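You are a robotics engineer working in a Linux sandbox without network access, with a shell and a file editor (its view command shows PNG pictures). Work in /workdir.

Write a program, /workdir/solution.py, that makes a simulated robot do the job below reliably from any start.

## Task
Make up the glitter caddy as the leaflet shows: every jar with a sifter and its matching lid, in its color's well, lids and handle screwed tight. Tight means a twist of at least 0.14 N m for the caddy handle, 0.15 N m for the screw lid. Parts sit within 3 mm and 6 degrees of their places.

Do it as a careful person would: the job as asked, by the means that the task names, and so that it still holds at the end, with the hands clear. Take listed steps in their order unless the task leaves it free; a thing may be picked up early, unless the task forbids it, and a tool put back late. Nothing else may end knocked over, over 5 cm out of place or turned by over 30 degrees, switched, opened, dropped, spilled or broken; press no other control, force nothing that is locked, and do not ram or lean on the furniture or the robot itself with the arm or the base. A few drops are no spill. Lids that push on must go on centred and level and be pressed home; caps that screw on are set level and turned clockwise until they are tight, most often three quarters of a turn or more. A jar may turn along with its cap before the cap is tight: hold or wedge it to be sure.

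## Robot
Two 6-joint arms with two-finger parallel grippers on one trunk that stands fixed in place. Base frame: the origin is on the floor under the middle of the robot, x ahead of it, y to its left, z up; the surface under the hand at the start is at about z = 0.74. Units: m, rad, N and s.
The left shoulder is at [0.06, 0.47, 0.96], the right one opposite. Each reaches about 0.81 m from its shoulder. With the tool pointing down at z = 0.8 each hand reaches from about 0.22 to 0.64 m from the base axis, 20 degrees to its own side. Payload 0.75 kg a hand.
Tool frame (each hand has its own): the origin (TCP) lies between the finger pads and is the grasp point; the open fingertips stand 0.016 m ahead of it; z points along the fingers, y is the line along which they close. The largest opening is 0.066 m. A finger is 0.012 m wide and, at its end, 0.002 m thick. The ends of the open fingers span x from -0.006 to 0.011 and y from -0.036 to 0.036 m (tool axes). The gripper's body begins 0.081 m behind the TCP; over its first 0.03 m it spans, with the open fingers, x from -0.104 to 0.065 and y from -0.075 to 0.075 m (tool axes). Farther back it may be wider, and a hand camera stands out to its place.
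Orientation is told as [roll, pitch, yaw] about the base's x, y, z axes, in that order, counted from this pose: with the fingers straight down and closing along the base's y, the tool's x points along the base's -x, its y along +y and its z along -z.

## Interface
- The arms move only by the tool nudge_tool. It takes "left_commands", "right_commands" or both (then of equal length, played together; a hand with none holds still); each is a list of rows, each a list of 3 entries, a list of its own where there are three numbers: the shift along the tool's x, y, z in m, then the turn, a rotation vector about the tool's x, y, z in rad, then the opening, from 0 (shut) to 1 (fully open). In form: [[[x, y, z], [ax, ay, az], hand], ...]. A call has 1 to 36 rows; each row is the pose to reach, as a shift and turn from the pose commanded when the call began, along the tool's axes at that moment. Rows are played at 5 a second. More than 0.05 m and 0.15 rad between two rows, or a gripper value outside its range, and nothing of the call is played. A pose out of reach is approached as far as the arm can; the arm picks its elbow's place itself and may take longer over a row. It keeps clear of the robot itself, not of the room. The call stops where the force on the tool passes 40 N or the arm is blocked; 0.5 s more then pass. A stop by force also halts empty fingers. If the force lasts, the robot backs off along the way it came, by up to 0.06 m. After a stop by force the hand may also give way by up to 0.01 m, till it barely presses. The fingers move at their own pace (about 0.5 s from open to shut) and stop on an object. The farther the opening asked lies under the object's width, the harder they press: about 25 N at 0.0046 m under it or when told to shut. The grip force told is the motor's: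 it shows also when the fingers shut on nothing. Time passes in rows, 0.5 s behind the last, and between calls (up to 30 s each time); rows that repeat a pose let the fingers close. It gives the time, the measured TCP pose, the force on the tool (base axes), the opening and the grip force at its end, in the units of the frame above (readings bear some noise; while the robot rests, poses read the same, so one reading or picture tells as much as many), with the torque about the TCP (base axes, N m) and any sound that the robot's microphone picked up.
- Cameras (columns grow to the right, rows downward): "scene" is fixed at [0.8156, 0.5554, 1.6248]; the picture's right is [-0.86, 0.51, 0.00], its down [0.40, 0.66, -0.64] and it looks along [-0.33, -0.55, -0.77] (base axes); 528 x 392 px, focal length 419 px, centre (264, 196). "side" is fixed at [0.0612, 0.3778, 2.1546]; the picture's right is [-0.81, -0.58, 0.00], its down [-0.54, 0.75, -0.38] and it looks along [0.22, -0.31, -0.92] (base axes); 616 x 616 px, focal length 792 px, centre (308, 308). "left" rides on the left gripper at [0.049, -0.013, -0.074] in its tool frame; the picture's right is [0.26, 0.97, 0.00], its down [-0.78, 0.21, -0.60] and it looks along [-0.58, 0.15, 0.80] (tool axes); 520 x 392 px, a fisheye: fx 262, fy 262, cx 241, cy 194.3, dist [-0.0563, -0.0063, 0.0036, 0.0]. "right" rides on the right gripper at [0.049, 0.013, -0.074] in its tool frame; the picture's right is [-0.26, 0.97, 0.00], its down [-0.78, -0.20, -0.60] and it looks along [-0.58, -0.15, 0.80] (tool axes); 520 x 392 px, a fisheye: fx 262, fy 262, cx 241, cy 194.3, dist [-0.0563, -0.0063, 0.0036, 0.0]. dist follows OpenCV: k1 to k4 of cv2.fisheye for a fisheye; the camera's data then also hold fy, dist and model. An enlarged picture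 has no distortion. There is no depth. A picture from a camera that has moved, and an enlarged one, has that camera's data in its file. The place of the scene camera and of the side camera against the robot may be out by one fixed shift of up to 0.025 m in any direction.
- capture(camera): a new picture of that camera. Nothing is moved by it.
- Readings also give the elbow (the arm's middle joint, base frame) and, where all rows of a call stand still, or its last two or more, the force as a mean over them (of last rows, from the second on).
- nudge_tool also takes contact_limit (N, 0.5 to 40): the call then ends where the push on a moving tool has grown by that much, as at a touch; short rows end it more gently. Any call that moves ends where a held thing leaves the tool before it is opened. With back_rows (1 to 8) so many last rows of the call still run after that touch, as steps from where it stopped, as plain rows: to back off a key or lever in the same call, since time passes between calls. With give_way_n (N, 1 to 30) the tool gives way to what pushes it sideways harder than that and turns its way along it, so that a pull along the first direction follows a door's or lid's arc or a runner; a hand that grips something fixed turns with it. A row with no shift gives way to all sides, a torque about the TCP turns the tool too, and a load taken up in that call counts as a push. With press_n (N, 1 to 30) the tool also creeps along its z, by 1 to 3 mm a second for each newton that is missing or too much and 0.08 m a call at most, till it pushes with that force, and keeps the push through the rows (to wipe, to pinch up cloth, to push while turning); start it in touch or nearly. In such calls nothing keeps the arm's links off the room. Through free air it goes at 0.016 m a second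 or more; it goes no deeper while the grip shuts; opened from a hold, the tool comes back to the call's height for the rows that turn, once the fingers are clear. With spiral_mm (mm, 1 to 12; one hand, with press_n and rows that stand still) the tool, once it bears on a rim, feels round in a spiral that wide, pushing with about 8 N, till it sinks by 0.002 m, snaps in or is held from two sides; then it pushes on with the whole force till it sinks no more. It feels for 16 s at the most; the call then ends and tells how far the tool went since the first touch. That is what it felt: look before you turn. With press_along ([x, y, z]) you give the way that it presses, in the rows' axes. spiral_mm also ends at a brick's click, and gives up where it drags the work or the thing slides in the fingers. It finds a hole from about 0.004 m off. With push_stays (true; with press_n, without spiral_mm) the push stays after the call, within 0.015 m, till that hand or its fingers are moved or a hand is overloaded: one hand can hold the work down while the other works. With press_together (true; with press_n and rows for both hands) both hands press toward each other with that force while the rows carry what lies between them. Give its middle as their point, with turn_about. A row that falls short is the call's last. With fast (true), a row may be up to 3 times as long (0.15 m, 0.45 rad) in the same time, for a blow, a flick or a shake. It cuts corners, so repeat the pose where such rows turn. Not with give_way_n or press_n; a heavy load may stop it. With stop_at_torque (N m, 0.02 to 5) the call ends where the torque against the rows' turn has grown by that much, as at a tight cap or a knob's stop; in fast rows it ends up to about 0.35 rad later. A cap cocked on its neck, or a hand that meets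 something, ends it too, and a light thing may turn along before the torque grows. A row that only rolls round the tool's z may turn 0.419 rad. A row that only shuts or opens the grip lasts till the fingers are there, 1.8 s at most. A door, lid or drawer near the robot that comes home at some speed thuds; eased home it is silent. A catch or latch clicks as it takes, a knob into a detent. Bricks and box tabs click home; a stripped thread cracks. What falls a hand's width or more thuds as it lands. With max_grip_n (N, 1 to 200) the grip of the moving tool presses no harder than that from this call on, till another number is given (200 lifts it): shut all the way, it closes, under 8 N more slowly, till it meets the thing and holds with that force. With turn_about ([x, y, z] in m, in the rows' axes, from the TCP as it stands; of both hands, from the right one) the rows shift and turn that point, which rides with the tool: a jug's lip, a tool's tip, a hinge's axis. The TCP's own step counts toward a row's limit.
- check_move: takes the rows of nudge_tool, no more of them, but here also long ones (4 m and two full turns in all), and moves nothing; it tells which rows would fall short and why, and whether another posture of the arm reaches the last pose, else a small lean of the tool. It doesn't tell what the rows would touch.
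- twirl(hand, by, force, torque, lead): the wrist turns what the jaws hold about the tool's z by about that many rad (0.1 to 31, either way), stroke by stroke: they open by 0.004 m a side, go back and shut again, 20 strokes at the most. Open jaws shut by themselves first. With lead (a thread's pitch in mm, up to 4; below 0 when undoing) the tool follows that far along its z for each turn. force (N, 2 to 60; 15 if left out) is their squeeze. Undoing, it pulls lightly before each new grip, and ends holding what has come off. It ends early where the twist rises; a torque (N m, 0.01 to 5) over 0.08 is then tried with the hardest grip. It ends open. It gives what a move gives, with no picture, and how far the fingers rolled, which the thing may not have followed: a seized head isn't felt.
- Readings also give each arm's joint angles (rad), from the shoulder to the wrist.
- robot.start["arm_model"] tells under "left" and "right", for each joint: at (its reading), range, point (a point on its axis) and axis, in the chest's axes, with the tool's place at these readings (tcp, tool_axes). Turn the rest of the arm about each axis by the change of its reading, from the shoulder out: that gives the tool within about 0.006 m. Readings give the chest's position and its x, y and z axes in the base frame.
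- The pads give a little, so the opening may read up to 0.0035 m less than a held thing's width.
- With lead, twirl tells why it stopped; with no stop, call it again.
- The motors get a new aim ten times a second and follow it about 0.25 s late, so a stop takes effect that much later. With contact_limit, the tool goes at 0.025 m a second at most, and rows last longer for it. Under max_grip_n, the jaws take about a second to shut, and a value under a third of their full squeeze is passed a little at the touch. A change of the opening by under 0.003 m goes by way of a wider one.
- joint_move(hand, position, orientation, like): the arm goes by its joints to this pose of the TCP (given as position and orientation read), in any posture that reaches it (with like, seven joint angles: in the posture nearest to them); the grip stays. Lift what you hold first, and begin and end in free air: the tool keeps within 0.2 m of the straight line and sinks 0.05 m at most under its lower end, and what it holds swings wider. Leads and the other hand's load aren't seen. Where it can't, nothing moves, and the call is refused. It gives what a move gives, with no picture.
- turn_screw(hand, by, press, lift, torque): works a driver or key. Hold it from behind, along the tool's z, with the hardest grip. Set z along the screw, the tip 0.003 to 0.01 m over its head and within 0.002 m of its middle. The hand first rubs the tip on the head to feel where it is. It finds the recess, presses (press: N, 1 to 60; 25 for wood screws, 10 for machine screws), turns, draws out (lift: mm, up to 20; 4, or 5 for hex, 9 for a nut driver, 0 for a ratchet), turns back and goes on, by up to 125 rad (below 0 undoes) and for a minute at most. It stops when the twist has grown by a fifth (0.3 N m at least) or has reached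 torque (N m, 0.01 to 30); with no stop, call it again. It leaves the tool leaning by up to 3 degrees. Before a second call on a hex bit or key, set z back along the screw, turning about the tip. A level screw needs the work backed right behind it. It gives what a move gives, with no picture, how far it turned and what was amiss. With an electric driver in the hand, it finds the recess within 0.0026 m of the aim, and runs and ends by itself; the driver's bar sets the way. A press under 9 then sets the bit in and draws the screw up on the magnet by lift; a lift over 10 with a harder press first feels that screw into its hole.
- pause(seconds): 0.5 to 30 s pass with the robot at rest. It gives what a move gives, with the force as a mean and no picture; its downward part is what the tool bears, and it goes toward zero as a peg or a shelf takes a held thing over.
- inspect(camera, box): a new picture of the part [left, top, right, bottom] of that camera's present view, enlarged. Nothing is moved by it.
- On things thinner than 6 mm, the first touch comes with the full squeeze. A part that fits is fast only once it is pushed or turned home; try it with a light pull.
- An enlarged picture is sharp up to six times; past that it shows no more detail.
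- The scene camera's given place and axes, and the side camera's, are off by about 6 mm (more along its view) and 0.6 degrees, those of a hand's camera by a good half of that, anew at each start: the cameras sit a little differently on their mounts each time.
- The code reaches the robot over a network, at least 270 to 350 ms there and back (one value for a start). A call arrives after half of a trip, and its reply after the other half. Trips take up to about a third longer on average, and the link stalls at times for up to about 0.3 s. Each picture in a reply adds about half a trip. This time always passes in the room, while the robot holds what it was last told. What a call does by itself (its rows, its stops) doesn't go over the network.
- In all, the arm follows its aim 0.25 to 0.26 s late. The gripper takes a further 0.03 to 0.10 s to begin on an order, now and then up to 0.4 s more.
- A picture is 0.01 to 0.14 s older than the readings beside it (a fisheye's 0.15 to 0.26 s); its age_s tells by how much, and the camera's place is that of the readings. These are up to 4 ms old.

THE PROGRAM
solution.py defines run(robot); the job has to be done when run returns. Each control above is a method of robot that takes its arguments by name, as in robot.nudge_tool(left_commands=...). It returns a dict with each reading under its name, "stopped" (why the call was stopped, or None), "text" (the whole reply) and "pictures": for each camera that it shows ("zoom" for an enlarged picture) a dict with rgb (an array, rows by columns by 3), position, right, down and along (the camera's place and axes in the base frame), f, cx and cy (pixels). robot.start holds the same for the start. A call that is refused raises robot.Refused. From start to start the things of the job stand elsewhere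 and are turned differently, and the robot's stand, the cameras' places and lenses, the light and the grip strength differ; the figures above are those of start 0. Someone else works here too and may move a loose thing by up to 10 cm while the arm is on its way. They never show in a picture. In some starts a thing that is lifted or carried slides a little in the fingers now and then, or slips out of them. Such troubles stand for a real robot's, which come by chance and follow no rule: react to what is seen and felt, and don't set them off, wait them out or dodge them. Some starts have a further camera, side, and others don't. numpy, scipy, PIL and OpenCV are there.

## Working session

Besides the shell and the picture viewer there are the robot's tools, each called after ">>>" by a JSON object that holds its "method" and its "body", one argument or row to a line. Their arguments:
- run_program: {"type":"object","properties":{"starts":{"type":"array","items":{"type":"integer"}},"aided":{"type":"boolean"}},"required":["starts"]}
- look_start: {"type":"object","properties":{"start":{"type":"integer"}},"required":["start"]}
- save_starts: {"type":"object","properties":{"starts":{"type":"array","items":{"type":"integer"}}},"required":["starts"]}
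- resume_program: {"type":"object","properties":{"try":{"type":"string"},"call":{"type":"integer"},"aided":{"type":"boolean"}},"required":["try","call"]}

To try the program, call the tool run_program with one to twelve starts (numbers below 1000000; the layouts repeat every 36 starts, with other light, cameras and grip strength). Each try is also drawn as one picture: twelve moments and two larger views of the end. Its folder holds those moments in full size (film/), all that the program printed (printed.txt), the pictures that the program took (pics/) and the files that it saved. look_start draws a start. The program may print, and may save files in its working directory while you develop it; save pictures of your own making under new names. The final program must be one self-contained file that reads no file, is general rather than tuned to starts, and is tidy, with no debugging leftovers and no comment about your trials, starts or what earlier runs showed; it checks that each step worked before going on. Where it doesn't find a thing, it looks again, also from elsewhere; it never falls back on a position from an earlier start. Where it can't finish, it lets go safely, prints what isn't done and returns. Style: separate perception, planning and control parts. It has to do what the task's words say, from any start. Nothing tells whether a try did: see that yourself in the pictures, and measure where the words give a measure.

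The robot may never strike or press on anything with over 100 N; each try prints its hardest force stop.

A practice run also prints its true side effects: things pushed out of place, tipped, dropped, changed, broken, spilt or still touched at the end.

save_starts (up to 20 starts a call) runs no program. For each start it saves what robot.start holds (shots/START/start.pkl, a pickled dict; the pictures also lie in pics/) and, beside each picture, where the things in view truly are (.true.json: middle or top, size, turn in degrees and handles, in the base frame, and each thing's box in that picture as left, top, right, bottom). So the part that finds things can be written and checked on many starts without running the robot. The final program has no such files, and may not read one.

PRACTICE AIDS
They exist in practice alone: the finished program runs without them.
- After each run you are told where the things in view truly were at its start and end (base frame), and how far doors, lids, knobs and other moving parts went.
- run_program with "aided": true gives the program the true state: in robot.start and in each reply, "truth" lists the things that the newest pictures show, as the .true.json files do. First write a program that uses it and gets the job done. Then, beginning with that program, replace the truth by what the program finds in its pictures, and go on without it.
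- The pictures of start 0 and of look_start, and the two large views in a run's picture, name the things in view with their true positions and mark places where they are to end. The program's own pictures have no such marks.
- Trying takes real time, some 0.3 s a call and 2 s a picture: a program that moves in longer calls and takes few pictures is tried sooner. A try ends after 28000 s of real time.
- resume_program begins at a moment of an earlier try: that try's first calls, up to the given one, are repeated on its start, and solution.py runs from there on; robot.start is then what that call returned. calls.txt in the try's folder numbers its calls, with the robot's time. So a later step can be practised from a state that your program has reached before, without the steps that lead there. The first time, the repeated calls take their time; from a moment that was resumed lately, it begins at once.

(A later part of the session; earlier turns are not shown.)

```bash
cd /workdir && cat src/00_head.py src/10_geometry.py src/20_parts.py src/22_gripper.py src/30_view.py
```

```text
"""Makes up the glitter caddy: jars, sifters, lids and handle, in the leaflet's order."""

import copy
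import itertools
import math
from collections import Counter
from contextlib import suppress
from dataclasses import dataclass
from functools import cache, cached_property

import cv2
import numpy as np
from scipy import ndimage
from scipy.linalg import block_diag
from scipy.optimize import least_squares
from scipy.spatial import cKDTree
from scipy.spatial.transform import Rotation

# ======================================================================
# Geometry
# ======================================================================

UP = np.array([0.0, 0.0, 1.0])
TOOL_DOWN = np.diag([-1.0, 1.0, -1.0])


def norm(v):
    return float(np.linalg.norm(v))


def unit(v):
    v = np.asarray(v, float)
    return v / np.maximum(np.linalg.norm(v, axis=-1, keepdims=True), 1e-12)


def angle_between(a, b):
    return math.acos(min(1.0, max(-1.0, float(unit(a) @ unit(b)))))


def heading(angle):
    """Level unit vector(s) at this angle from the x axis."""
    return np.stack([np.cos(angle), np.sin(angle), np.zeros_like(angle, float)], -1)


def circle(count):
    return heading(np.arange(count) * 2 * math.pi / count)


def level(v):
    return np.asarray(v) * [1.0, 1.0, 0.0]


def leaning(tilt, direction):
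    return math.cos(tilt) * UP + math.sin(tilt) * unit(direction)


def bearing(v):
    return math.atan2(v[1], v[0])


def rotation(vector):
    return cv2.Rodrigues(np.asarray(vector, float))[0]


def rotation_vector(matrix):
    return Rotation.from_matrix(matrix).as_rotvec()


def rotation_onto(a, b):
    """The smallest rotation that turns direction a into direction b."""
    axis = np.cross(a, b)
    if norm(axis) < 1e-9:
        axis = np.cross(a, [0.6, 0.8, 0.0])
    return rotation(unit(axis) * angle_between(a, b))


class Pose:
    """A rigid transform with rotation R and position p."""

    def __init__(self, R=None, p=(0.0, 0.0, 0.0)):
        self.R = np.eye(3) if R is None else np.asarray(R, float)
        self.p = np.array(p, float)

    @classmethod
    def along(cls, axis, p):
        return cls(rotation_onto(UP, unit(axis)), p)

    @property
    def z(self):
        return self.R[:, 2]

    def __matmul__(self, other):
        if isinstance(other, Pose):
            return Pose(self.R @ other.R, self.R @ other.p + self.p)
        return np.asarray(other, float) @ self.R.T + self.p

    def inverse(self):
        return Pose(self.R.T, -self.R.T @ self.p)

    def shifted(self, shift):
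        return Pose(self.R, self.p + shift)

    def raised(self, height):
        return self.shifted(UP * height)

    def upturned(self):
        return Pose(self.R * [1, -1, -1], self.p)

    def stepped(self, step):
        """This pose after a shift and a turn (six numbers) in its own axes."""
        return self @ Pose(rotation(step[3:]), step[:3])

    def step_to(self, other):
        relative = self.inverse() @ other
        return np.r_[relative.p, rotation_vector(relative.R)]

    def toward(self, other, share):
        return self.stepped(self.step_to(other) * share)

    def turned_about(self, point, R):
        return Pose(R @ self.R, point + R @ (self.p - point))


def tool_axes(yaw, pitch=0.0):
    """Fingers down, facing along yaw, with their tips swung that way by pitch."""
    return rotation([0, 0, yaw]) @ rotation([0, -pitch, 0]) @ TOOL_DOWN


# ======================================================================
# The parts
# ======================================================================

COLOURS = ("pink", "gold", "green", "blue", "purple")  # anticlockwise round the caddy

WELL_CIRCLE, WELL_RADIUS, WELL_DEPTH = 0.062, 0.024, 0.016
RING_RADIUS, RING_HEIGHT = 0.0315, 0.0005
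CADDY_HEIGHT = 0.022
CADDY_RADIUS = 0.100


def well_centre(colour):
    """Middle of a well's mouth in the caddy's frame, whose origin is at the stud's root."""
    return WELL_CIRCLE * heading(2 * math.pi * COLOURS.index(colour) / 5)


def by_the_faces(hold):
    """Whether the fingers close along the axis of a part that has this pose in the tool's frame."""
    return abs(hold.z[1]) > 0.7


class Shape:
    """A solid of revolution about z with its origin at half height, given in millimetres.

    body is its outer profile, paint that of what shows its colour and marks are further
    visible circles, all as (radius, height over the foot). Most of its colour is seen at
    the height bulk, the pads take it at the height grip, and in its place its middle
    stands at the height seat over the origin of what carries it."""

    def __init__(self, name, body, paint=None, marks=(), bulk=0, grip=0, seat=0):
        self.name = name
        self.length = body[-1][1] / 1000
        self.body, self.paint, self.marks = (np.reshape(profile, (-1, 2)) / 1000 - [0, self.length / 2]
                                             for profile in (body, paint or body, marks))
        self.radius = self.body[:, 0].max()
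        self.waist = self.body[self.body[:, 0] == self.radius, 1].mean()
        self.bulk, self.grip = bulk / 1000 - self.length / 2, grip / 1000 - self.length / 2
        self.seat = seat / 1000

    def depth(self, axis):
        """How far its lowest point lies under its middle."""
        return float(np.max(self.body @ [norm(axis[:2]), -axis[2]]))

    def width(self, hold):
        """How far apart the fingers stand when it has this pose in the tool's frame."""
        return self.length if by_the_faces(hold) else 2 * self.radius

    def penetration(self, points):
        """How far the deepest of some points, given in its own frame, lies inside it."""
        radii, heights = np.linalg.norm(points[:, :2], axis=1), points[:, 2]
        return float(np.max(np.minimum(np.interp(heights, *self.body.T[::-1]) - radii, self.length / 2 - np.abs(heights))))

    @cache
    def skin(self, spacing, ends=True):
        """Points all over its surface, with or without its two flat ends."""
        profile = np.r_[[[0, -self.length / 2]], self.body, [[0, self.length / 2]]] if ends else self.body
        section = np.concatenate([np.linspace(a, b, 2 + int(norm(b - a) / spacing))[1:] for a, b in zip(profile, profile[1:])])
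        return np.concatenate([radius * circle(1 + int(2 * math.pi * radius / spacing)) + height * UP for radius, height in section])


JAR = Shape("jar", [(22.5, 0), (22.5, 41), (18, 44), (18, 56)],
            paint=[(20.8, 2.7), (20.8, 40.5), (15.8, 44.2), (15.8, 47.1)],
            marks=[(22.2, 0), (22.5, 20), (22.5, 36), (18.6, 44.6), (15.9, 56)], bulk=24, grip=31, seat=12)
SIFTER = Shape("sifter", [(14.5, 0), (14.5, 5.5), (18, 5.6), (18, 15.4)], marks=[(1.6, -0.3), (1.6, 15.7)],
               bulk=13, grip=14.5, seat=30)
LID = Shape("lid", [(23, 0), (23, 22)], paint=[(22.6, 0), (22.6, 21.5)], marks=[(19, -0.1)], bulk=16, grip=13, seat=29)
HANDLE = Shape("handle", [(10, 0), (10, 11), (6.8, 27), (6.8, 79.5), (16.7, 91.5), (16.7, 104), (8, 112)],
               bulk=98, grip=98, seat=56)
STUD = Shape("stud", [(4, 0), (4, 12)], grip=11.5)
PETAL = Shape("petal", [(38, 0), (38, 22)])


@dataclass(eq=False)
class Part:
    shape: Shape
    paint: str
    well: str = None  # the colour of the well that it belongs to
    pose: Pose = None  # None while it has to be looked for
    placed: bool = False
    done: bool = False
    last_spot: np.ndarray = None

    def __str__(self):
        return f"{self.shape.name} for the {self.well} well" if self.well else self.shape.name

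    @property
    def spot(self):
        return self.pose @ (UP * self.shape.bulk)

    @property
    def ends(self):
        return self.pose @ np.outer([-0.5, 0.5], UP * self.shape.length)

    @property
    def cloud(self):
        return self.pose @ self.shape.skin(0.002)

    @property
    def whereabouts(self):
        return self.spot if self.pose else self.last_spot

    def lose(self):
        self.last_spot, self.pose, self.placed, self.done = self.spot, None, False, False

    def edges(self, eye):
        return shape_edges(self.shape, self.paint, eye)


# ======================================================================
# The gripper
# ======================================================================

FULL_GAP = 0.066
PAD = np.array([0.0, 0.0, 0.009])  # where the pads' ends bear, in the tool's frame


def finger_skins(gap):
    """Points on each of the two fingers, in the tool's frame."""
    z = np.array([16.5, 10, 3, -5, -14, -24, -38, -55])
    back, front, thickness = (np.interp(-z, [-16.5, 38, 55], sizes) for sizes in ([-5, -22, -26], [7, 24, 27], [2.5, 22, 22]))
    return np.array([np.concatenate([np.c_[x, side * (gap * 500 + depth * thickness), z]
                                     for x in (back, (back + front) / 2, front) for depth in (0, 1)]) for side in (-1, 1)]) / 1000


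@cache
def gripper_points(gap):
    """Points on the gripper's skin, with a margin round its body."""
    rail = itertools.product((-25, 0, 25), range(-80, 81, 16), (-74, -105))
    camera = itertools.product((40, 70), (-25, 0, 25), (-64, -90))
    housing = itertools.product((-115, -95, -75, -55, -35), (-36, -12, 12, 36), (-99, -150))
    wrist = itertools.product((-35, 35), (-35, 0, 35), (-150, -195, -240))
    return np.concatenate([*finger_skins(gap), np.array([*rail, *camera, *housing, *wrist]) / 1000])


# ======================================================================
# Perception: pictures
# ======================================================================

MAT_CHROMA = np.array([-0.08, -0.05], np.float32)

PAINT_RULES = {
    "pink": lambda a, b: a - np.abs(b),
    "gold": lambda a, b: b - 2.4 * np.abs(a) - 0.04,
    "green": lambda a, b: -a - 2.0 * np.maximum(-b, 0) - 0.5 * np.maximum(b, 0) - 0.05,
    "blue": lambda a, b: -0.55 * a - 0.83 * b - np.abs(0.83 * a - 0.55 * b) - 0.08,
    "purple": lambda a, b: 0.6 * a - 0.8 * b - np.abs(0.8 * a + 0.6 * b),
    "brown": lambda a, b: 2.0 * np.minimum(a - 0.5 * b, b - 0.4 * a),
    "white": lambda a, b: 0.3 - 3.0 * np.maximum(np.hypot(a - 0.025, (b - 2 * a) / 2), 0.03),
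}


def chroma(levels):
    """Red against green and yellow against blue; shadows hardly change them."""
    red, green, blue = np.moveaxis(levels, -1, 0)
    return red - green, (red + green) / 2 - blue


def paint_strength(name, levels):
    return np.clip(PAINT_RULES[name](*chroma(levels)), 0, 0.45)


class View:
    """A picture together with its lens and the pose of its camera."""

    def __init__(self, picture):
        self.rgb = np.asarray(picture["rgb"], np.uint8)
        self.height, self.width = self.rgb.shape[:2]
        self.f = float(picture["f"])
        self.centre = np.array([picture["cx"], picture["cy"]]) - 0.5
        fisheye = picture.get("model") == "fisheye"
        self.bend = np.r_[np.asarray(picture["dist"], float)[::-1], 1.0] if fisheye else None
        axes = np.column_stack([picture[k] for k in ("right", "down", "along")])
        self.pose = Pose(Rotation.from_matrix(axes).as_matrix(), picture["position"])
        self.cast = np.zeros(2)
        self.fingers = ()  # their skins

    def recast(self, cast):
        """A copy with this colour cast, without what has been worked out from the picture so far."""
        view = copy.copy(self)
        for name in ("levels", "ground", "blind"):
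            vars(view).pop(name, None)
        view.cast = cast
        return view

    def project(self, points):
        local = (np.asarray(points, float) - self.pose.p) @ self.pose.R
        across, depth = local[..., :2], local[..., 2:]
        if self.bend is None:
            return self.centre + self.f * across / np.maximum(depth, 1e-4)
        radius = np.maximum(np.linalg.norm(across, axis=-1, keepdims=True), 1e-9)
        angle = np.arctan2(radius, depth)
        return self.centre + self.f * angle * np.polyval(self.bend, angle**2) * across / radius

    def scale(self, point):
        """Pixels to a metre at this point."""
        sight = point - self.pose.p
        return self.f / (norm(sight) if self.bend is not None else max(sight @ self.pose.z, 0.01))

    def shows(self, pixels, margin=0.0):
        limit = np.array([self.width - 1, self.height - 1]) - margin
        return np.all((pixels >= margin) & (pixels <= limit), axis=-1)

    def shows_clearly(self, pixels):
        return self.shows(pixels, 3) & (self.sample(self.blind, pixels) == 0)

    @staticmethod
    def sample(image, pixels):
        grid = np.clip(pixels, -1e4, 1e4).astype(np.float32)
        values = cv2.remap(image, grid.reshape(-1, *grid.shape[-2:]), None, cv2.INTER_LINEAR,
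                           borderMode=cv2.BORDER_REPLICATE)
        return values.reshape(grid.shape[:-1] + image.shape[2:])

    @cached_property
    def levels(self):
        """Logarithms of the colours, without the camera's cast."""
        smooth = cv2.GaussianBlur(np.float32(self.rgb), (0, 0), 0.7 if self.bend is not None else 1.0)
        return np.log(smooth + 8) - np.float32([self.cast[0] / 2, -self.cast[0] / 2, -self.cast[1]])

    @cached_property
    def ground(self):
        """Where the picture shows the mat, and where bare wood."""
        a, b = (cv2.blur(channel, (3, 3)) for channel in chroma(self.levels))
        return (np.uint8((np.abs(a + 0.08) < 0.05) & (np.abs(b - 2 * a - 0.11) < 0.07)),
                np.uint8((np.abs(a - 0.2) < 0.11) & (np.abs(b - 2 * a - 0.05) < 0.09)))

    @cached_property
    def blind(self):
        """Where the black fingers or the rim of the lens hide the room."""
        colours = cv2.blur(self.rgb, (3, 3))
        dark = (colours.max(axis=2) < 48) & (np.ptp(colours, axis=2) < 14)
        dark = cv2.morphologyEx(dark.astype(np.uint8), cv2.MORPH_OPEN, np.ones((5, 5), np.uint8))
        for skin in self.fingers:
            ahead = skin[unit(skin - self.pose.p) @ self.pose.z > 0.1]
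            cv2.fillConvexPoly(dark, cv2.convexHull(np.int32(self.project(ahead))), 1)
        return cv2.dilate(dark, np.ones((5, 5), np.uint8))
```

```bash
cd /workdir && cat src/32_fit.py src/36_table.py src/37_caddy.py
```

```text
# ======================================================================
# Perception: fitting the outline of a known shape to pictures
# ======================================================================

SPACING = 0.0015  # between the points of an edge
BLEED = 0.0003  # light and shade make a silhouette look this much larger or smaller


@dataclass
class Edge:
    """A run of points on a model's edge, each with the way out across it; paint is what ends there, if anything."""
    points: np.ndarray
    across: np.ndarray
    paint: str = None

    def clear_of(self, eye, shape, pose):
        """The part of this edge that a shape at this pose doesn't hide."""
        local = pose.inverse()
        keep = ~hidden_and_backed(shape, local @ eye, local @ self.points, 0.0005)[0]
        return Edge(self.points[keep], self.across[keep], self.paint)


def hidden_and_backed(shape, eye, points, margin):
    """Whether the shape lies before each point, and whether it lies behind it."""
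    heights = np.r_[shape.paint[:, 1], np.arange(shape.paint[0, 1], shape.paint[-1, 1], 0.004)]
    sight = points - eye
    shares = (heights - eye[2]) / np.where(np.abs(sight[:, 2:]) < 1e-6, 1e-6, sight[:, 2:])
    radii = np.hypot(eye[0] + shares * sight[:, :1], eye[1] + shares * sight[:, 1:2])
    through = radii < np.interp(heights, *shape.paint.T[::-1]) + margin
    return np.any(through & (shares < 1), axis=1), np.any(through & (shares >= 1), axis=1)


def ways_across(points, tangents, outward, eye):
    """Square to an edge and to the line of sight; the shorter, the more the edge is foreshortened."""
    across = np.cross(tangents, unit(points - eye))
    return across * np.where(np.sum(across * outward, axis=1, keepdims=True) < 0, -1, 1)


def ring_edges(eye):
    """The outer edges of the caddy's five painted rings."""
    radial = circle(64)
    rings = {colour: well_centre(colour) + RING_RADIUS * radial + RING_HEIGHT * UP for colour in COLOURS}
    return [Edge(ring, unit(ways_across(ring, np.cross(UP, radial), radial, eye)), colour) for colour, ring in rings.items()]


def shape_edges(shape, paint, eye):
    """The silhouette, creases and marks of a shape as seen from a point in its own frame."""
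    faces = np.r_[[[0.0, -1.0]], unit(np.diff(shape.paint, axis=0))[:, ::-1] * [1, -1], [[0.0, 1.0]]]
    runs = []  # rows of point, tangent, outward direction and whether the surface turns away there

    def ring(radius, height):
        radial = circle(max(32, int(2 * math.pi * radius / SPACING)))
        return radial, radius * radial + height * UP, radial[:, [1, 0, 2]] * [-1, 1, 0]

    for k, (radius, height) in enumerate(shape.paint):
        radial, points, tangents = ring(radius, height)
        normals = faces[k:k + 2, :1, None] * radial + faces[k:k + 2, 1:, None] * UP
        facing = (np.sum(normals * (eye - points), axis=2) > 0).sum(axis=0)
        keep = (facing == 1) | ((facing == 2) & (faces[k] @ faces[k + 1] < 0.6))
        runs.append(np.c_[points, tangents, normals.sum(axis=0), facing == 1][keep])
    for low, high, (out, up) in zip(shape.paint, shape.paint[1:], faces[1:]):
        cosine = (low[0] - up / out * (eye[2] - low[1])) / max(norm(eye[:2]), 1e-6)
        section = np.linspace(low, high, int(norm(high - low) / SPACING) + 2)[1:-1]
        for side in (-1, 1) if abs(cosine) < 1 else ():
            plane = np.array([heading(bearing(eye) + side * math.acos(cosine)), UP])
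            runs.append(np.c_[section @ plane, np.tile(np.r_[unit(high - low) @ plane, [out, up] @ plane, 1], (len(section), 1))])
    for radius, height in shape.marks:
        radial, points, tangents = ring(radius, height)
        runs.append(np.c_[points, tangents, radial, np.zeros(len(points))])

    table = np.concatenate(runs)
    points, across = table[:, :3], ways_across(*np.hsplit(table[:, :9], 3), eye)
    hidden, backed = hidden_and_backed(shape, eye, points, -0.0002)
    seen, rim = ~hidden, (table[:, 9] > 0) & ~backed
    rank = np.where(rim, -1, np.repeat(np.arange(len(runs)), [len(run) for run in runs]))
    pairs = cKDTree(unit(points - eye) * norm(eye)).query_pairs(0.6 * SPACING, output_type="ndarray")
    first, second = np.r_[pairs, pairs[:, ::-1]].T
    seen[second[seen[first] & (rank[first] < rank[second])]] = False  # edges that coincide count once
    seen &= np.diff(np.floor(np.cumsum(np.linalg.norm(across, axis=1))), prepend=0) > 0
    return [Edge(points[chosen], unit(across[chosen]), name) for chosen, name in ((seen & rim, paint), (seen & ~rim, None))]


def edges_in(views, edges_from, pose):
    return [(view, edge) for view in views for edge in edges_from(pose.inverse() @ view.pose.p) if len(edge.points) > 3]


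def contrast(change):
    """The size of a change of levels, in which colour counts for more than brightness."""
    return np.sqrt(np.square(change @ np.float32(np.eye(3) - 0.7 / 3)) @ np.ones(3, np.float32))


def borne_out(drop):
    """What an edge is worth, by how much of its paint ends at it."""
    return 0.4 + 0.6 * np.clip(drop / 0.07, 0, 1)


def likeness(view, edge, turns, shifts, gap):
    """For many poses at once: how much more than by chance the picture changes across an edge."""
    sides = np.concatenate([edge.points - gap * edge.across, edge.points + gap * edge.across])
    pixels = view.project(sides @ turns.transpose(0, 2, 1) + shifts[:, None])
    inner, outer = np.split(view.sample(view.levels, pixels), 2, axis=1)
    change = contrast(cv2.blur(inner - outer, (7, 1)))
    response = change / (change + 0.08)
    if edge.paint:
        response *= borne_out(cv2.blur(paint_strength(edge.paint, inner) - paint_strength(edge.paint, outer), (3, 1)))
    seen = view.shows_clearly(pixels[:, len(edge.points):])
    return np.sum((response - 0.3) * seen, axis=1) * (1.0 if edge.paint else 0.6)


def search(views, edges_from, start, steps, gap, count):
    """The likeliest few of the poses that the steps (shifts and turns in base axes) lead to, with their scores."""
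    turns, shifts = Rotation.from_rotvec(steps[:, 3:]).as_matrix() @ start.R, start.p + steps[:, :3]
    scores, found = np.zeros(len(steps)), []
    for view, edge in edges_in(views, edges_from, start):
        for chunk in np.array_split(np.arange(len(steps)), 1 + len(steps) // 200) if edge.paint or gap < SPACING else ():
            scores[chunk] += likeness(view, edge, turns[chunk], shifts[chunk], gap)
    while len(found) < count and np.isfinite(scores.max()):
        best = scores.argmax()
        found.append((scores[best], Pose(turns[best], shifts[best])))
        scores[np.linalg.norm((steps - steps[best]) * [1, 1, 1, 0.02, 0.02, 0.02], axis=1) < 3.5 * gap] = -np.inf
    return found


def lattice(*axes):
    """All sums of multiples of steps, from (step, least multiple, greatest multiple)."""
    multiples = itertools.product(*(range(least, greatest + 1) for _, least, greatest in axes))
    return np.array(list(multiples)) @ np.array([step for step, _, _ in axes])


def around(across, height=0.0, stride=0.002, yaw=0.0):
    """Steps that cover shifts, and turns about the vertical, of up to these sizes."""
    strides = stride * np.array([1, 1, 1, 1, 1, 20])
    counts = np.rint(np.array([across, across, height, 0, 0, yaw]) / strides).astype(int)
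    return lattice(*((step, -count, count) for step, count in zip(np.diag(strides), counts)))


class Evidence:
    """For each point of an edge: how much a picture looks like it at each distance across it."""

    STEPS, SPARE = 20, 12

    def __init__(self, view, edge, pose, reach):
        points, across = pose @ edge.points, edge.across @ pose.R.T
        pixels, stride = view.project(points), reach / self.STEPS
        offsets = np.arange(-self.STEPS - self.SPARE, self.STEPS + self.SPARE + 1)[:, None]
        levels = view.sample(view.levels, pixels[:, None] + offsets * (view.project(points + stride * across) - pixels)[:, None])

        blur = max(0.8, 1 / (stride * view.scale(pose.p)))
        change = 2.5 * blur * contrast(np.gradient(cv2.GaussianBlur(levels, (0, 0), sigmaX=blur, sigmaY=1.5), axis=1))
        response = change / (ndimage.maximum_filter1d(change, 1 + 2 * int(3 * blur), axis=1) + 0.04)
        if edge.paint:
            width = int(np.clip(0.002 / stride, 2, self.SPARE))
            drop = ndimage.correlate1d(paint_strength(edge.paint, levels), np.r_[np.ones(width), 0, -np.ones(width)] / width, axis=1)
            response *= borne_out(drop)
        else:
            response = np.maximum(response - response.mean(axis=1, keepdims=True), 0)
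        self.response = response[:, self.SPARE:-self.SPARE]
        self.levers = np.c_[across, np.cross(points - pose.p, across), np.full(len(points), bool(edge.paint))]
        self.painted = np.full(len(points), bool(edge.paint))
        self.seen = view.shows(pixels, 3) & view.shows_clearly(view.project(points + 0.002 * across))


@dataclass
class Fit:
    pose: Pose
    support: float  # how well its visible edges lie on those of the pictures, 0 to about 1
    visible: float  # how many whole silhouettes the pictures show of it
    length: float = 0.0  # of these silhouettes

    @property
    def worth(self):
        return (self.support - 0.2) * math.sqrt(self.length)


def fit_edges(views, edges_from, start, spread, reaches):
    """Moves a pose till its model's edges lie on those of the pictures.

    The rows of spread are the shifts and turns (base axes) by which the pose may be off."""
    spread = block_diag(spread, BLEED)
    pose, moved = start, np.zeros(len(spread))
    offsets = np.linspace(-1, 1, 2 * Evidence.STEPS + 1, dtype=np.float32)
    for reach in reaches:
        found = [Evidence(view, edge, pose, reach) for view, edge in edges_in(views, edges_from, pose)]
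        if sum(np.sum(item.seen & item.painted) for item in found) < 15:
            return Fit(pose, 0.0, 0.0)
        levers, response, painted, seen = (np.concatenate([getattr(item, key) for item in found])
                                           for key in ("levers", "response", "painted", "seen"))
        visible = len(views) * seen[painted].mean()
        gains, response, painted = levers[seen] @ spread.T / reach, response[seen], painted[seen]
        step = np.zeros(len(spread))
        for width in (0.45, 0.45, 0.3, 0.3, 0.2, 0.2, 0.15, 0.15):
            misses = offsets - np.float32(gains @ step)[:, None]
            near = response * np.exp(-0.5 * np.minimum((misses / np.float32(width)) ** 2, 50))
            pulls = near * response**2
            weighted = gains.T * near.max(axis=1) ** 2 * 30 / (painted.sum() * width**2)
            step = step + np.linalg.solve(weighted @ gains + np.eye(len(step)),
                                          weighted @ (np.sum(pulls * misses, axis=1) / (pulls.sum(axis=1) + 1e-6)) - moved - step)
        moved = moved + step
        pose = Pose(rotation(moved @ spread[:, 3:6]) @ start.R, start.p + moved @ spread[:, :3])
    return Fit(pose, float(np.sum(near.max(axis=1) - 0.17 * ~painted) / painted.sum()), visible, SPACING * painted.sum())


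def freedom(across, height, tilt=0.0, yaw=0.0):
    sizes = np.array([across, across, height, tilt, tilt, yaw])
    return np.diag(sizes)[sizes > 0]


# ======================================================================
# Perception: the table and what lies on it
# ======================================================================

TABLE_TOP = 0.740
MAT_TOP = 0.748
RIM_LEVEL = 0.792  # here a tray reaches out beyond its foot
TABLE_BORDER = 0.22  # how far the table runs on beyond the mat, up to the wall


class Grid:
    """Square cells over all of the table that the hands can reach."""

    CELL = 0.003
    CORNER = np.array([0.15, -0.75])
    SHAPE = (270, 480)
    POINTS = np.dstack([CORNER + CELL * np.indices(SHAPE).transpose(1, 2, 0), np.zeros(SHAPE)])

    @classmethod
    def index(cls, points):
        cells = np.clip(np.rint((points[..., :2] - cls.CORNER) / cls.CELL), 0, np.array(cls.SHAPE) - 1).astype(int)
        return cells[..., 0], cells[..., 1]

    @classmethod
    def at(cls, layer, points):
        return layer[cls.index(points)]

    @classmethod
    def distances(cls, point):
        return np.hypot(cls.POINTS[..., 0] - point[0], cls.POINTS[..., 1] - point[1])

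    @classmethod
    def disc(cls, radius):
        return cv2.getStructuringElement(cv2.MORPH_ELLIPSE, (1 + 2 * round(radius / cls.CELL),) * 2)


class Mat:
    """Where the work mat covers the table, and how much bare ground there is around each cell."""

    def __init__(self, views):
        votes, bare = np.zeros((2, *Grid.SHAPE))
        for view in views:
            pixels = view.project(Grid.POINTS + UP * MAT_TOP)
            clear = view.shows_clearly(pixels)
            votes += (view.sample(view.ground[0], pixels) - 0.5) * clear
            bare += (view.sample(np.maximum(*view.ground), pixels) - 0.4) * clear
        self.openness = cv2.filter2D(np.float32(bare > 0), -1, Grid.disc(0.05) / Grid.disc(0.05).sum())
        covered = cv2.morphologyEx((votes > 0).astype(np.uint8), cv2.MORPH_OPEN, Grid.disc(0.021))
        _, labels, stats, _ = cv2.connectedComponentsWithStats((votes > 0).astype(np.uint8))
        cells = np.argwhere((labels == 1 + stats[1:, cv2.CC_STAT_AREA].argmax()) & (covered > 0))
        corners = cv2.boxPoints(cv2.minAreaRect(np.float32(cells[:, ::-1])))
        inside = cv2.fillConvexPoly(np.zeros(Grid.SHAPE, np.uint8), np.rint(corners).astype(np.int32), 1) > 0
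        self.margin = Grid.CELL * (ndimage.distance_transform_edt(inside) - ndimage.distance_transform_edt(~inside))
        self.corner = Grid.POINTS[inside].min(axis=0)  # the near one on the right
        self.ground = np.where(inside, MAT_TOP, TABLE_TOP)


def find_spots(views, paints, caddy):
    """For each paint, the points where the views agree on a patch of it, amid bare ground or on the caddy; best first."""
    levels, on_caddy = (0.762, 0.785, 0.82, 0.845), Grid.distances(caddy) < CADDY_RADIUS + 0.03
    inner, outer = (patch / np.float32(patch.sum()) for patch in
                    (Grid.disc(0.015), Grid.disc(0.033) - np.pad(Grid.disc(0.027), 2)))
    scores = np.zeros((len(paints), len(levels), *Grid.SHAPE), np.float32)
    for k, z in enumerate(levels):
        count = np.zeros(Grid.SHAPE, np.float32)
        for view in views:
            pixels = np.float32(view.project(Grid.POINTS + UP * z))
            colours, clear = view.sample(view.levels, pixels), np.float32(view.shows_clearly(pixels))
            seen, ring = cv2.filter2D(clear, -1, inner) > 0.8, cv2.filter2D(clear, -1, outer) + 0.01
            bare = np.minimum(1.5 * cv2.filter2D(clear * view.sample(np.maximum(*view.ground), pixels), -1, outer) / ring, 1)
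            count += seen
            for score, paint in zip(scores, paints):
                strength = paint_strength(paint, colours)
                excess = cv2.filter2D(strength, -1, inner) - cv2.filter2D(strength * clear, -1, outer) / ring
                score[k] += seen * np.tanh(excess / 0.25) * np.maximum(on_caddy, bare if k < 2 else paint == "brown")
        scores[:, k] /= count + 0.3
    spots = {}
    for score, paint in zip(scores, paints):
        best = score.max(axis=0)
        peaks = np.argwhere((best == cv2.dilate(best, Grid.disc(0.03))) & (best > 0.1))
        spots[paint] = [Grid.POINTS[i, j] + UP * levels[score[:, i, j].argmax()]
                        for i, j in sorted(peaks, key=lambda cell: -best[tuple(cell)])]
    return spots


def ground_masks(view, mat, known):
    """Where a view shows bare ground, and where the fingers or the known things (point clouds) leave that open."""
    pixels = view.project(Grid.POINTS + UP * MAT_TOP)
    wood, unknown = cv2.erode(view.ground[1], np.ones((3, 3), np.uint8)), view.blind.copy()
    on_mat = pixels[(mat.margin > 0.006) & view.shows(pixels, -20)]
    if len(on_mat):
        cv2.fillConvexPoly(wood, cv2.convexHull(np.int32(on_mat)), 0)
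    for cloud in known:
        middle = cloud.mean(axis=0)
        if view.shows(view.project(middle), -150):
            cv2.fillConvexPoly(unknown, cv2.convexHull(np.int32(view.project(cloud + 0.008 * unit(cloud - middle)))), 1)
    return cv2.morphologyEx(view.ground[0] | wood, cv2.MORPH_OPEN, np.ones((7, 7), np.uint8)) * (1 - unknown), unknown


def find_clutter(views, mat, known):
    """How high things other than the known ones can stand on each cell.

    A column ends where some picture shows bare ground behind it."""
    masks = [(view, *ground_masks(view, mat, known)) for view in views]

    def filled(z):
        covered, free = np.zeros((2, *Grid.SHAPE), bool)
        for view, bare, unknown in masks:
            pixels = view.project(Grid.POINTS + UP * z)
            seen = view.shows(pixels, 3) & (view.sample(unknown, pixels) == 0)
            covered |= seen
            free |= seen & (view.sample(bare, pixels) > 0)
        covered &= ~free & (Grid.POINTS[..., 0] > mat.corner[0]) & (np.abs(mat.margin) > 0.012)
        return cv2.morphologyEx(np.uint8(covered), cv2.MORPH_OPEN, np.ones((2, 2), np.uint8))

    feet = filled(MAT_TOP)
    bulky = cv2.morphologyEx(feet, cv2.MORPH_OPEN, Grid.disc(0.03))
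    rims = filled(RIM_LEVEL) & cv2.dilate(bulky, Grid.disc(0.055)) & (mat.margin < 0)
    bottoms = np.where(rims, RIM_LEVEL, MAT_TOP * feet)
    cells = Grid.POINTS[bottoms > 0]
    tops = np.full(len(cells), MAT_TOP + 0.25)
    for (view, bare, _), z in itertools.product(masks, np.arange(MAT_TOP, MAT_TOP + 0.25, 0.008)):
        pixels = view.project(cells + UP * z)
        column, row = np.int32(np.clip(pixels + 0.5, 0, [view.width - 1, view.height - 1])).T
        tops[view.shows(pixels) & (bare[row, column] > 0) & (tops > z) & (bottoms[bottoms > 0] < z)] = z
    heights = np.zeros(Grid.SHAPE)
    heights[bottoms > 0] = tops
    return heights


def find_caddy(view):
    """Looks for the five rings anywhere on the table."""
    grid = Grid.POINTS + UP * (MAT_TOP + CADDY_HEIGHT)
    pixels, disc = view.project(grid), np.float32(Grid.disc(0.029))
    levels = view.sample(view.levels, pixels)
    maps = [np.sqrt(np.abs(cv2.filter2D(np.minimum(paint_strength(colour, levels), 0.2) * view.shows(pixels), -1, disc)))
            for colour in COLOURS]
    options = []
    for yaw in np.radians(np.arange(0, 360, 5)):
        turn = rotation(UP * yaw)
        total = sum(np.roll(paint, np.rint(-(turn @ well_centre(colour))[:2] / Grid.CELL).astype(int), (0, 1))
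                    for colour, paint in zip(COLOURS, maps)) * (grid[..., 0] < 0.72)
        options.append((total.max(), Pose(turn, grid[np.unravel_index(total.argmax(), total.shape)])))
    rough = max(options, key=lambda option: option[0])[1]
    return fit_edges([view], ring_edges, rough, freedom(0.02, 0.02, 0.15, 0.15), (0.016, 0.012, 0.008, 0.005, 0.003, 0.002))
```

```bash
cd /workdir && cat src/38_locate.py src/44_calibration.py src/50_chain.py
```

```text
# ======================================================================
# Perception: where a part is
# ======================================================================

SEEN = {JAR: 0.38, SIFTER: 0.52, LID: 0.63, HANDLE: 0.42}  # the least support of a loose part
PLAIN = {JAR: 0.6, SIFTER: 0.7, LID: 0.74, HANDLE: 0.55}  # with this much, nothing else is tried
SEATED = {JAR: 0.34, SIFTER: 0.72, LID: 0.57, HANDLE: 0.38}  # the least support of a part at its seat
HELD = 0.28  # the least support of a part in the fingers' shade
PROUD = {JAR: 0.006, SIFTER: 0.0028, LID: 0.0035, HANDLE: 0.0045}  # a part that seems higher over its seat isn't in it


def views_of(views, spot):
    """The sharpest few of the views that show a spot."""
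    ring = spot + 0.012 * circle(6)
    showing = [view for view in views if view.shows_clearly(view.project(ring)).mean() > 0.6]
    return sorted(showing, key=lambda view: norm(view.pose.p - spot) / view.f)[:4]


def fit_loose(part, views, world, spot):
    """The pose of a loose part near a spot: upright, tilted on the mat's edge, or any other way up."""
    shape, best = part.shape, Fit(Pose(p=spot), 0.0, 0.0)
    rise, covers = 0.04 * world.over_caddy(spot), world.covers(spot, part)

    def refined(pose, tilt):
        fit = fit_edges(views, unhidden(part.edges, pose, covers), pose, freedom(0.005, 0.002, tilt, tilt), (0.007, 0.005, 0.003))
        fit.support -= world.doubt(part, fit.pose)
        return fit

    for tilts, count in (((0.0,), 1), ((0.25, 0.55), 4), ((0.9, 1.55, 2.7, math.pi), 6)) if views else ():
        axes = [leaning(tilt, way) for tilt in tilts for way in circle(1 + round(22 * math.sin(tilt)))]
        starts = [world.rest(part, axis, spot - shape.bulk * axis).raised(rise) for axis in axes]
        rough = [search(views, part.edges, start, around(0.016, rise, 0.004), 0.002, 1)[0] for start in starts]
        likeliest = [pose for _, pose in sorted(rough, key=lambda entry: -entry[0])[:count]]
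        fits = [refined(way, 0.15 * (count > 1)) for pose in likeliest for way in (pose, pose.upturned())]
        best = max([best, *fits], key=lambda fit: fit.worth)
        if best.support > PLAIN[shape] and (count > 1 or not world.on_edge(part, best.pose)):
            break
    return best


def fit_near(views, edges_from, start, spread, steps):
    """The best fit at a pose or, where the pictures say so, at one of the steps away from it."""
    def merit(fit):
        step = np.r_[fit.pose.p - start.p, np.cross(start.z, fit.pose.z)]
        surprise = np.sum(np.linalg.lstsq(np.transpose(spread), step, rcond=None)[0] ** 2)
        return (fit.support - 0.2) * fit.length / max(fits[0].length, 0.05) - 0.008 * min(surprise, 18)

    starts = [start] + [pose for _, pose in search(views, edges_from, start, steps, 0.0006, 4)]
    fits = [fit_edges(views, edges_from, pose, spread, (0.0035, 0.002)) for pose in starts]
    return max(fits, key=merit)


def centred(hold, shape):
    """A part's pose in the tool's frame once the closing fingers have squared it up."""
    if by_the_faces(hold):
        return Pose.along(hold.z * [0, 1, 0], hold.p * [1, 0, 1])
    axis = unit(hold.z * [1, 0, 1])
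    return Pose.along(axis, hold @ (UP * shape.grip) * [1, 0, 1] - shape.grip * axis)


def fit_held(part, view, tool, hold):
    """Where a part sits between the fingers; it may have slid, sunk, or swung about the pads."""
    start, closing = tool @ hold, tool.R[:, 1]
    shifts = np.c_[tool.R.T, np.zeros((3, 3))] * [[0.0017], [0.0008], [0.0015]]
    turns = np.array([0.06 * closing, (0.05 if part.shape is HANDLE else 0.015) * np.cross(closing, start.z)])
    spread = np.r_[shifts, np.c_[np.cross(turns, start.p - tool @ PAD), turns]]
    sinking = 0.002 * unit(closing * closing[2] - UP)
    slips = lattice((np.r_[np.cross(sinking, closing), 0, 0, 0], -5, 5), (spread[3], -7, 7),
                    (np.r_[sinking, 0, 0, 0], -4, int(min(0.034, 0.75 * part.shape.length) / 0.002)))
    return fit_near([view], part.edges, start, spread, slips)


def unhidden(edges_from, pose, covers):
    """A model's edges without what the covering parts hide of it at about this pose."""
    def edges(eye):
        left = edges_from(eye)
        for cover in covers:
            left = [edge.clear_of(eye, cover.shape, pose.inverse() @ cover.pose) for edge in left]
        return left
    return edges


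class World:
    """What is known of the table, the caddy and the parts."""

    def __init__(self):
        self.jars = [Part(JAR, colour, colour) for colour in COLOURS]
        self.sifters = [Part(SIFTER, "white", colour) for colour in COLOURS]
        self.lids = [Part(LID, colour, colour) for colour in COLOURS]
        self.handle = Part(HANDLE, "brown")
        self.parts = [*self.lids, *self.jars, *self.sifters, self.handle]
        self.caddy = self.mat = None
        self.clutter = np.zeros(Grid.SHAPE)

    @property
    def loose(self):
        return [part for part in self.parts if part.pose and not part.placed]

    def others(self, *without):
        return [part for part in self.parts if part.pose and part not in without]

    def under(self, part):
        """The parts that this one goes on, the lowest first."""
        shapes = {SIFTER: (JAR,), LID: (JAR, SIFTER)}.get(part.shape, ())
        return [other for other in self.parts if other.well == part.well and other.shape in shapes]

    def seat(self, part):
        """Where a part belongs."""
        base = self.caddy @ well_centre(part.well) if part.well else self.caddy.p
        for jar in self.under(part)[:1]:
            base = (jar.pose if jar.placed else self.seat(jar)).p
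        return Pose(p=base + UP * part.shape.seat)

    def sits(self, part, slack=0.0):
        """Whether a part is in its place, or at most the slack above it, as far as a picture can tell."""
        miss = self.seat(part).inverse() @ part.pose
        return norm(miss.p[:2]) < 0.008 and miss.p[2] < slack + PROUD[part.shape] and miss.z[2] > 0.994

    def settle(self, part):
        part.pose = Pose(p=[*part.pose.p[:2], self.seat(part).p[2]])
        part.placed = part.done = True

    def is_awkward(self, part):
        """Whether it takes more than one picture to tell how a part lies."""
        return part.pose.z[2] < 0.995 or self.on_edge(part, part.pose) or self.over_caddy(part.pose.p)

    def move_caddy(self, pose):
        for part in self.parts:
            if part.placed:
                part.pose = pose @ self.caddy.inverse() @ part.pose
        self.caddy = pose

    def clouds(self, *without):
        middles = [np.zeros(3), *map(well_centre, COLOURS)]
        caddy = [PETAL.skin(0.002) + middle - UP * CADDY_HEIGHT / 2 for middle in middles]
        caddy += [STUD.skin(0.002) + UP * STUD.length / 2] * (STUD not in without)
        return [self.caddy @ cloud for cloud in caddy] + [part.cloud for part in self.others(*without)]

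    def heights(self, *without):
        """The top of the ground, the caddy or a part over each cell."""
        heights, points = self.mat.ground.copy(), np.concatenate(self.clouds(*without))
        np.maximum.at(heights, Grid.index(points), points[:, 2])
        return heights

    def covers(self, point, *without):
        """The parts near enough to hide something at this point."""
        return [part for part in self.others(*without) if norm(level(part.pose.p - point)) < 0.16]

    def edges(self, part, pose):
        """The edges of a part at this pose that its neighbours and, for a jar, its well leave in sight."""
        covers = self.covers(pose.p, part, *self.under(part))
        if part.shape is JAR and norm(pose.p - self.seat(part).p) < 0.02:
            covers.append(Part(PETAL, None, pose=Pose(p=self.caddy @ well_centre(part.well) - UP * CADDY_HEIGHT / 2)))
        return unhidden(part.edges, pose, covers)

    def fit_seated(self, part, views, point):
        """The pose of a part near a point at its seat; it may stand high or askew."""
        start = Pose(p=point)
        return fit_near(views, self.edges(part, start), start, freedom(0.002, 0.003, 0.04), around(0.006, 0.008))

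    def rest(self, part, axis, point):
        """The pose of a part that stands on the ground with this axis, its middle over the point."""
        shape = part.shape
        low = point + shape.radius * unit(level(axis)) * axis[2] - axis * shape.length / 2 * abs(axis[2])
        return Pose.along(axis, [*point[:2], Grid.at(self.mat.ground, low) + shape.depth(axis)])

    def on_edge(self, part, pose):
        return -part.shape.radius - 0.01 < Grid.at(self.mat.margin, pose.p) < 0.008

    def floor(self, points):
        """The height of the table, the mat, the caddy or a well's bottom under each point, the lower one near an edge."""
        local = level(self.caddy.inverse() @ points)
        from_well = np.min([np.linalg.norm(local - well_centre(colour), axis=-1) for colour in COLOURS], axis=0)
        inside = np.minimum(from_well, np.linalg.norm(local, axis=-1)) < PETAL.radius - 0.004
        return np.where(inside, self.caddy.p[2] - WELL_DEPTH * (from_well < WELL_RADIUS + 0.004), Grid.at(self.mat.ground, points))

    def doubt(self, part, pose):
        """How much speaks against a part resting at this pose, in terms of support."""
        skin = pose @ part.shape.skin(0.005)
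        gap = np.min(skin[:, 2] - self.floor(skin))
        wall = pose @ part.shape.skin(0.005, ends=False)
        overlaps = [other.shape.penetration(other.pose.inverse() @ wall) for other in self.others() if other.placed]
        misfit = max(-gap, 0.0 if self.over_caddy(pose.p) else gap, *overlaps)
        overhanging = 0.004 - part.shape.body[0, 0] < Grid.at(self.mat.margin, pose.p) < -0.003
        unsteady = overhanging if pose.z[2] > 0.9999 else not self.on_edge(part, pose)
        return 20 * max(0.0, misfit - 0.005) + 0.04 * unsteady + 0.06 * (pose.z[2] < -0.5)

    def over_caddy(self, point):
        return norm(level(point - self.caddy.p)) < CADDY_RADIUS

    def find_parts(self, views):
        """Forgets the loose parts that the views show to be gone, and looks for all that are missing."""
        for part in self.loose:
            fit = fit_edges(views_of(views, part.spot), self.edges(part, part.pose), part.pose, freedom(0.002, 0.001), (0.005, 0.003))
            if fit.visible > 0.8 and fit.support < 0.7 * SEEN[part.shape]:
                part.lose()
        missing = [part for part in self.parts if not part.pose]
        spots = find_spots(views, sorted({part.paint for part in missing}), self.caddy.p) if missing else {}

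        @cache
        def fit_at(shape, paint, spot):
            return fit_loose(Part(shape, paint), views_of(views, np.array(spot)), self, np.array(spot))

        for part in missing:
            fits = []
            for fit in itertools.chain(self._fits_at_seat(part, views),
                                       (fit_at(part.shape, part.paint, tuple(spot)) for spot in self._likely(part, spots[part.paint]))):
                if fit.support > SEEN[part.shape] and fit.visible > 0.9 and self._vacant(part, fit.pose.p):
                    fits.append(fit)
                    if fit.support > PLAIN[part.shape] and not self.over_caddy(fit.pose.p):
                        break
            if fits:
                part.pose = max(fits, key=lambda fit: fit.worth).pose

    def _fits_at_seat(self, part, views):
        """A part that went missing over the caddy may well be in its place."""
        seat = self.seat(part).p
        if part.last_spot is not None and self.over_caddy(part.last_spot):
            fit = self.fit_seated(part, views_of(views, seat), seat)
            if fit.pose.p[2] > seat[2] - 0.0025:
                yield fit

    def _likely(self, part, spots):
        """The spots worth a closer look; on the caddy only for a part that has gone missing."""
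        spots = [spot for spot in spots if self._vacant(part, spot)]
        likely = [spot for spot in spots if not self.over_caddy(spot)][:5 if part.shape is SIFTER else 3]
        if part.last_spot is not None:
            likely += [part.last_spot, *[spot for spot in spots if self.over_caddy(spot)][:3]]
            likely += [self.caddy @ well_centre(part.well) + UP * 0.02] if part.well else []
        return likely

    def _vacant(self, part, point):
        """Whether a part can be at this point: on the open table or the caddy, and not where another is known to be."""
        in_the_open = (Grid.at(self.mat.openness, point) > (0.1 if part.shape is HANDLE else 0.3)
                       and Grid.at(self.mat.margin, point) > -TABLE_BORDER)
        return ((in_the_open or self.over_caddy(point))
                and all(norm(level(point - other.spot)) > 0.028 for other in self.loose)
                and all(norm(point - other.pose.p) > 0.014 for other in self.others(*self.under(part)) if other.placed))


# ======================================================================
# Perception: where the hands and their cameras truly are
# ======================================================================

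SIGHTING_NOISE = np.r_[[0.0004] * 3, [0.003] * 3]


class HandEye:
    """An arm's joint offsets and the seat of its camera on the gripper."""

    SPREAD = np.r_[[0.01] * 3, [0.06] * 3, 0.003, 0.003, 0.006, [0.005] * 3]

    def __init__(self, chain):
        self.chain = chain
        self.errors = np.zeros(12)
        self.cast = np.zeros(2)
        self.told = []  # the poses of tool and camera that the robot gave for each picture
        self.told_mount = None

    @property
    def offsets(self):
        return self.errors[:6]

    @property
    def mount(self):
        """The camera's pose in the tool's frame."""
        return self.told_mount.stepped(self.errors[6:])

    def view(self, picture, motors, gap):
        view = View(picture)
        view.eye, view.told, view.gap = self, view.pose, gap
        self.told.append((self.chain.forward(motors), view.told))
        return self.corrected(view)

    def corrected(self, view):
        """A view with what is known of the errors now.

        The arm creeps after a reading, so its posture is taken from the place that is told for the camera."""
        terms = np.concatenate([np.c_[tool.R, np.eye(3)] for tool, _ in self.told] + [0.3 * np.eye(6)[3:]])
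        reaches = np.concatenate([camera.p - tool.p for tool, camera in self.told] + [np.zeros(3)])
        place, misreading = np.split(np.linalg.lstsq(terms, reaches, rcond=None)[0], 2)
        self.told_mount = Pose(Rotation.from_matrix([tool.R.T @ camera.R for tool, camera in self.told]).mean().as_matrix(), place)
        view = view.recast(self.cast)
        view.motors = self.chain.inverse(view.told.shifted(-misreading) @ self.told_mount.inverse())
        view.pose = self.camera(view, self.errors)
        view.fingers = self.chain.forward(view.motors + self.offsets) @ finger_skins(view.gap)
        return view

    def balance(self, views):
        """Takes the camera's colour cast from how it shows the mat."""
        samples = []
        for view in views:
            tint = np.dstack(chroma(view.levels)) - MAT_CHROMA
            grey = np.all(np.abs(tint) < [0.09, 0.13], axis=2) & (view.rgb.min(axis=2) > 80) & (view.rgb.max(axis=2) < 190)
            samples.append(tint[grey] + view.cast)
        self.cast = np.median(np.concatenate(samples + [[self.cast]]), axis=0)

    def camera(self, view, errors):
        return self.chain.forward(view.motors + errors[:6]) @ self.told_mount.stepped(errors[6:])

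    def sensitivity(self, joints, point):
        """How each error shifts and turns a thing seen at this point."""
        tool, axes, pivots = self.chain.links(joints)
        camera = tool @ self.mount
        axes = np.r_[axes, np.zeros((3, 3)), camera.R.T]
        shifts = np.cross(axes, point - np.r_[pivots, [camera.p] * 6])
        shifts[6:9] = camera.R.T
        return np.r_[shifts.T, axes.T]


def calibrate(eyes, sightings):
    """Sets the eyes' errors so that all sightings (view, caddy's pose in the camera) agree.

    Returns the caddy's pose and by how far each sighting misses it."""
    first = sightings[0][0].pose @ sightings[0][1]
    flat = Pose(rotation(UP * bearing(first.R[:, 0])), [*first.p[:2], MAT_TOP + CADDY_HEIGHT])

    def errors_of(values):
        return {eye: values[6 + 12 * i:18 + 12 * i] * HandEye.SPREAD for i, eye in enumerate(eyes)}

    def residuals(values):
        caddy, errors = flat.stepped(values[:6] * 0.01), errors_of(values)
        misses = [caddy.step_to(view.eye.camera(view, errors[view.eye]) @ seen) / SIGHTING_NOISE for view, seen in sightings]
        return np.r_[np.ravel(misses), values[2:5] * [25, 10, 10], values[6:]]

    start = np.r_[np.zeros(6), np.ravel([eye.errors / HandEye.SPREAD for eye in eyes])]
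    values = least_squares(residuals, start, loss="soft_l1", f_scale=2.0, ftol=1e-5).x
    for eye, errors in errors_of(values).items():
        eye.errors = errors
    caddy = flat.stepped(values[:6] * 0.01 * [1, 1, 1, 0, 0, 1])
    return caddy, [norm((view.eye.camera(view, view.eye.errors) @ seen).p - caddy.p) for view, seen in sightings]


# ======================================================================
# Planning: the arm's kinematics
# ======================================================================

class Chain:
    """Waist, shoulder, elbow and a roll-pitch-roll wrist, sized from the robot's own model."""

    TOOL_IN_WRIST = np.array([[0.0, 0.0, 1.0], [0.0, 1.0, 0.0], [-1.0, 0.0, 0.0]])

    def __init__(self, model, chest):
        moving = [0, 1, 3, 4, 5, 6]
        at, points = np.array(model["at"])[moving], np.array(model["point"])[moving]
        upper = points[2] - points[1]
        self.shoulder = points[1] + chest
        self.upper = norm(upper)
        self.fore = norm(points[4] - points[2])
        self.hand = norm(model["tcp"] - points[4])
        self.handedness = model["axis"][0][2]
        self.crank = math.atan2(upper[2], upper @ heading(self.handedness * at[0])) + at[1]
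        self.ends = np.array(model["range"])[moving] + [0.04, -0.04]
        self.limits = self.ends + [0.08, -0.08]
        self.limits[1, 1] = self.ends[1, 1] = self.ends[1, 1] + 0.02
        self.limits[3] = (-1.9, 1.9)
        self.limits[4, 0] = 0.25
        self.wall = -0.65  # the least y that the hand may go to

    def links(self, joints):
        """The tool's pose, and each joint's axis and a point on it."""
        R, axes = np.eye(3), []
        for index, angle in zip((2, 1, 1, 0, 1, 0), joints - [0, 0, math.pi / 2, 0, 0, 0]):
            axes.append(R[:, index])
            R = R @ rotation(np.eye(3)[index] * angle)
        rise = self.crank - joints[1]
        elbow = self.shoulder + self.upper * (math.cos(rise) * heading(joints[0]) + math.sin(rise) * UP)
        wrist = elbow + self.fore * axes[3]
        tool = Pose(R @ self.TOOL_IN_WRIST, wrist + self.hand * axes[5])
        return tool, np.array(axes), np.array([self.shoulder, self.shoulder, elbow, wrist, wrist, wrist])

    def forward(self, joints):
        return self.links(joints)[0]

    def stretch(self, pose):
        """The wrist's distance from the shoulder, as a share of the arm's length."""
        return norm(pose.p - self.hand * pose.z - self.shoulder) / (self.upper + self.fore)

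    def inverse(self, pose):
        """The joint angles for a pose, whether or not they are allowed."""
        x, y, z = pose.p - self.hand * pose.z - self.shoulder
        span = min(math.hypot(x, y, z), self.upper + self.fore - 1e-6)
        at_shoulder = math.acos(min(1.0, (self.upper**2 + span**2 - self.fore**2) / (2 * self.upper * span)))
        at_elbow = math.acos(min(1.0, (self.upper**2 + self.fore**2 - span**2) / (2 * self.upper * self.fore)))
        waist, rise = math.atan2(y, x), math.atan2(z, math.hypot(x, y)) + at_shoulder
        droop = math.pi - at_elbow - rise
        M = (rotation(UP * waist) @ rotation([0, droop, 0])).T @ pose.R @ self.TOOL_IN_WRIST.T
        return np.array([waist, self.crank - rise, droop - self.crank + rise + math.pi / 2,
                         math.atan2(M[1, 0], -M[2, 0]), math.acos(min(1.0, M[0, 0])), math.atan2(M[0, 1], M[0, 2])])

    def is_cramped(self, pose):
        """Whether the gripper would come too near the wall, the beam that carries the arms, or its own shoulder."""
        x, y, z = (pose @ gripper_points(FULL_GAP) - self.shoulder).T
        beam = np.hypot(np.maximum(x - 0.115, 0), np.maximum(z + 0.14, 0)) < 0.018
        return bool(np.any(beam | ((np.hypot(x, y) < 0.08) & (z < 0.03)) | (y + self.shoulder[1] < self.wall)))

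    def reaches(self, pose):
        if not 0.25 < self.stretch(pose) < 0.975 or self.is_cramped(pose):
            return False
        joints = self.inverse(pose)
        return bool(np.all((joints > self.limits[:, 0]) & (joints < self.limits[:, 1])))

    def nearest(self, pose):
        """The pose, drawn in toward the shoulder where it is out of reach."""
        wrist = pose.p - self.hand * pose.z - self.shoulder
        limit = math.sqrt(max((0.975 * (self.upper + self.fore)) ** 2 - wrist[2] ** 2, 0.01))
        return pose.shifted(unit(level(wrist)) * min(0.0, limit - norm(wrist[:2])))

    def line(self, start, end):
        """Joint angles along the straight line between two poses."""
        step = start.step_to(end)
        count = 1 + int(max(norm(step[:3]) / 0.012, norm(step[3:]) / 0.1))
        return [self.inverse(start.toward(end, (i + 1) / count)) for i in range(count)]


def joint_steps(start, end, step):
    return list(np.linspace(start, end, 2 + int(np.max(np.abs(end - start) / step)))[1:])
```

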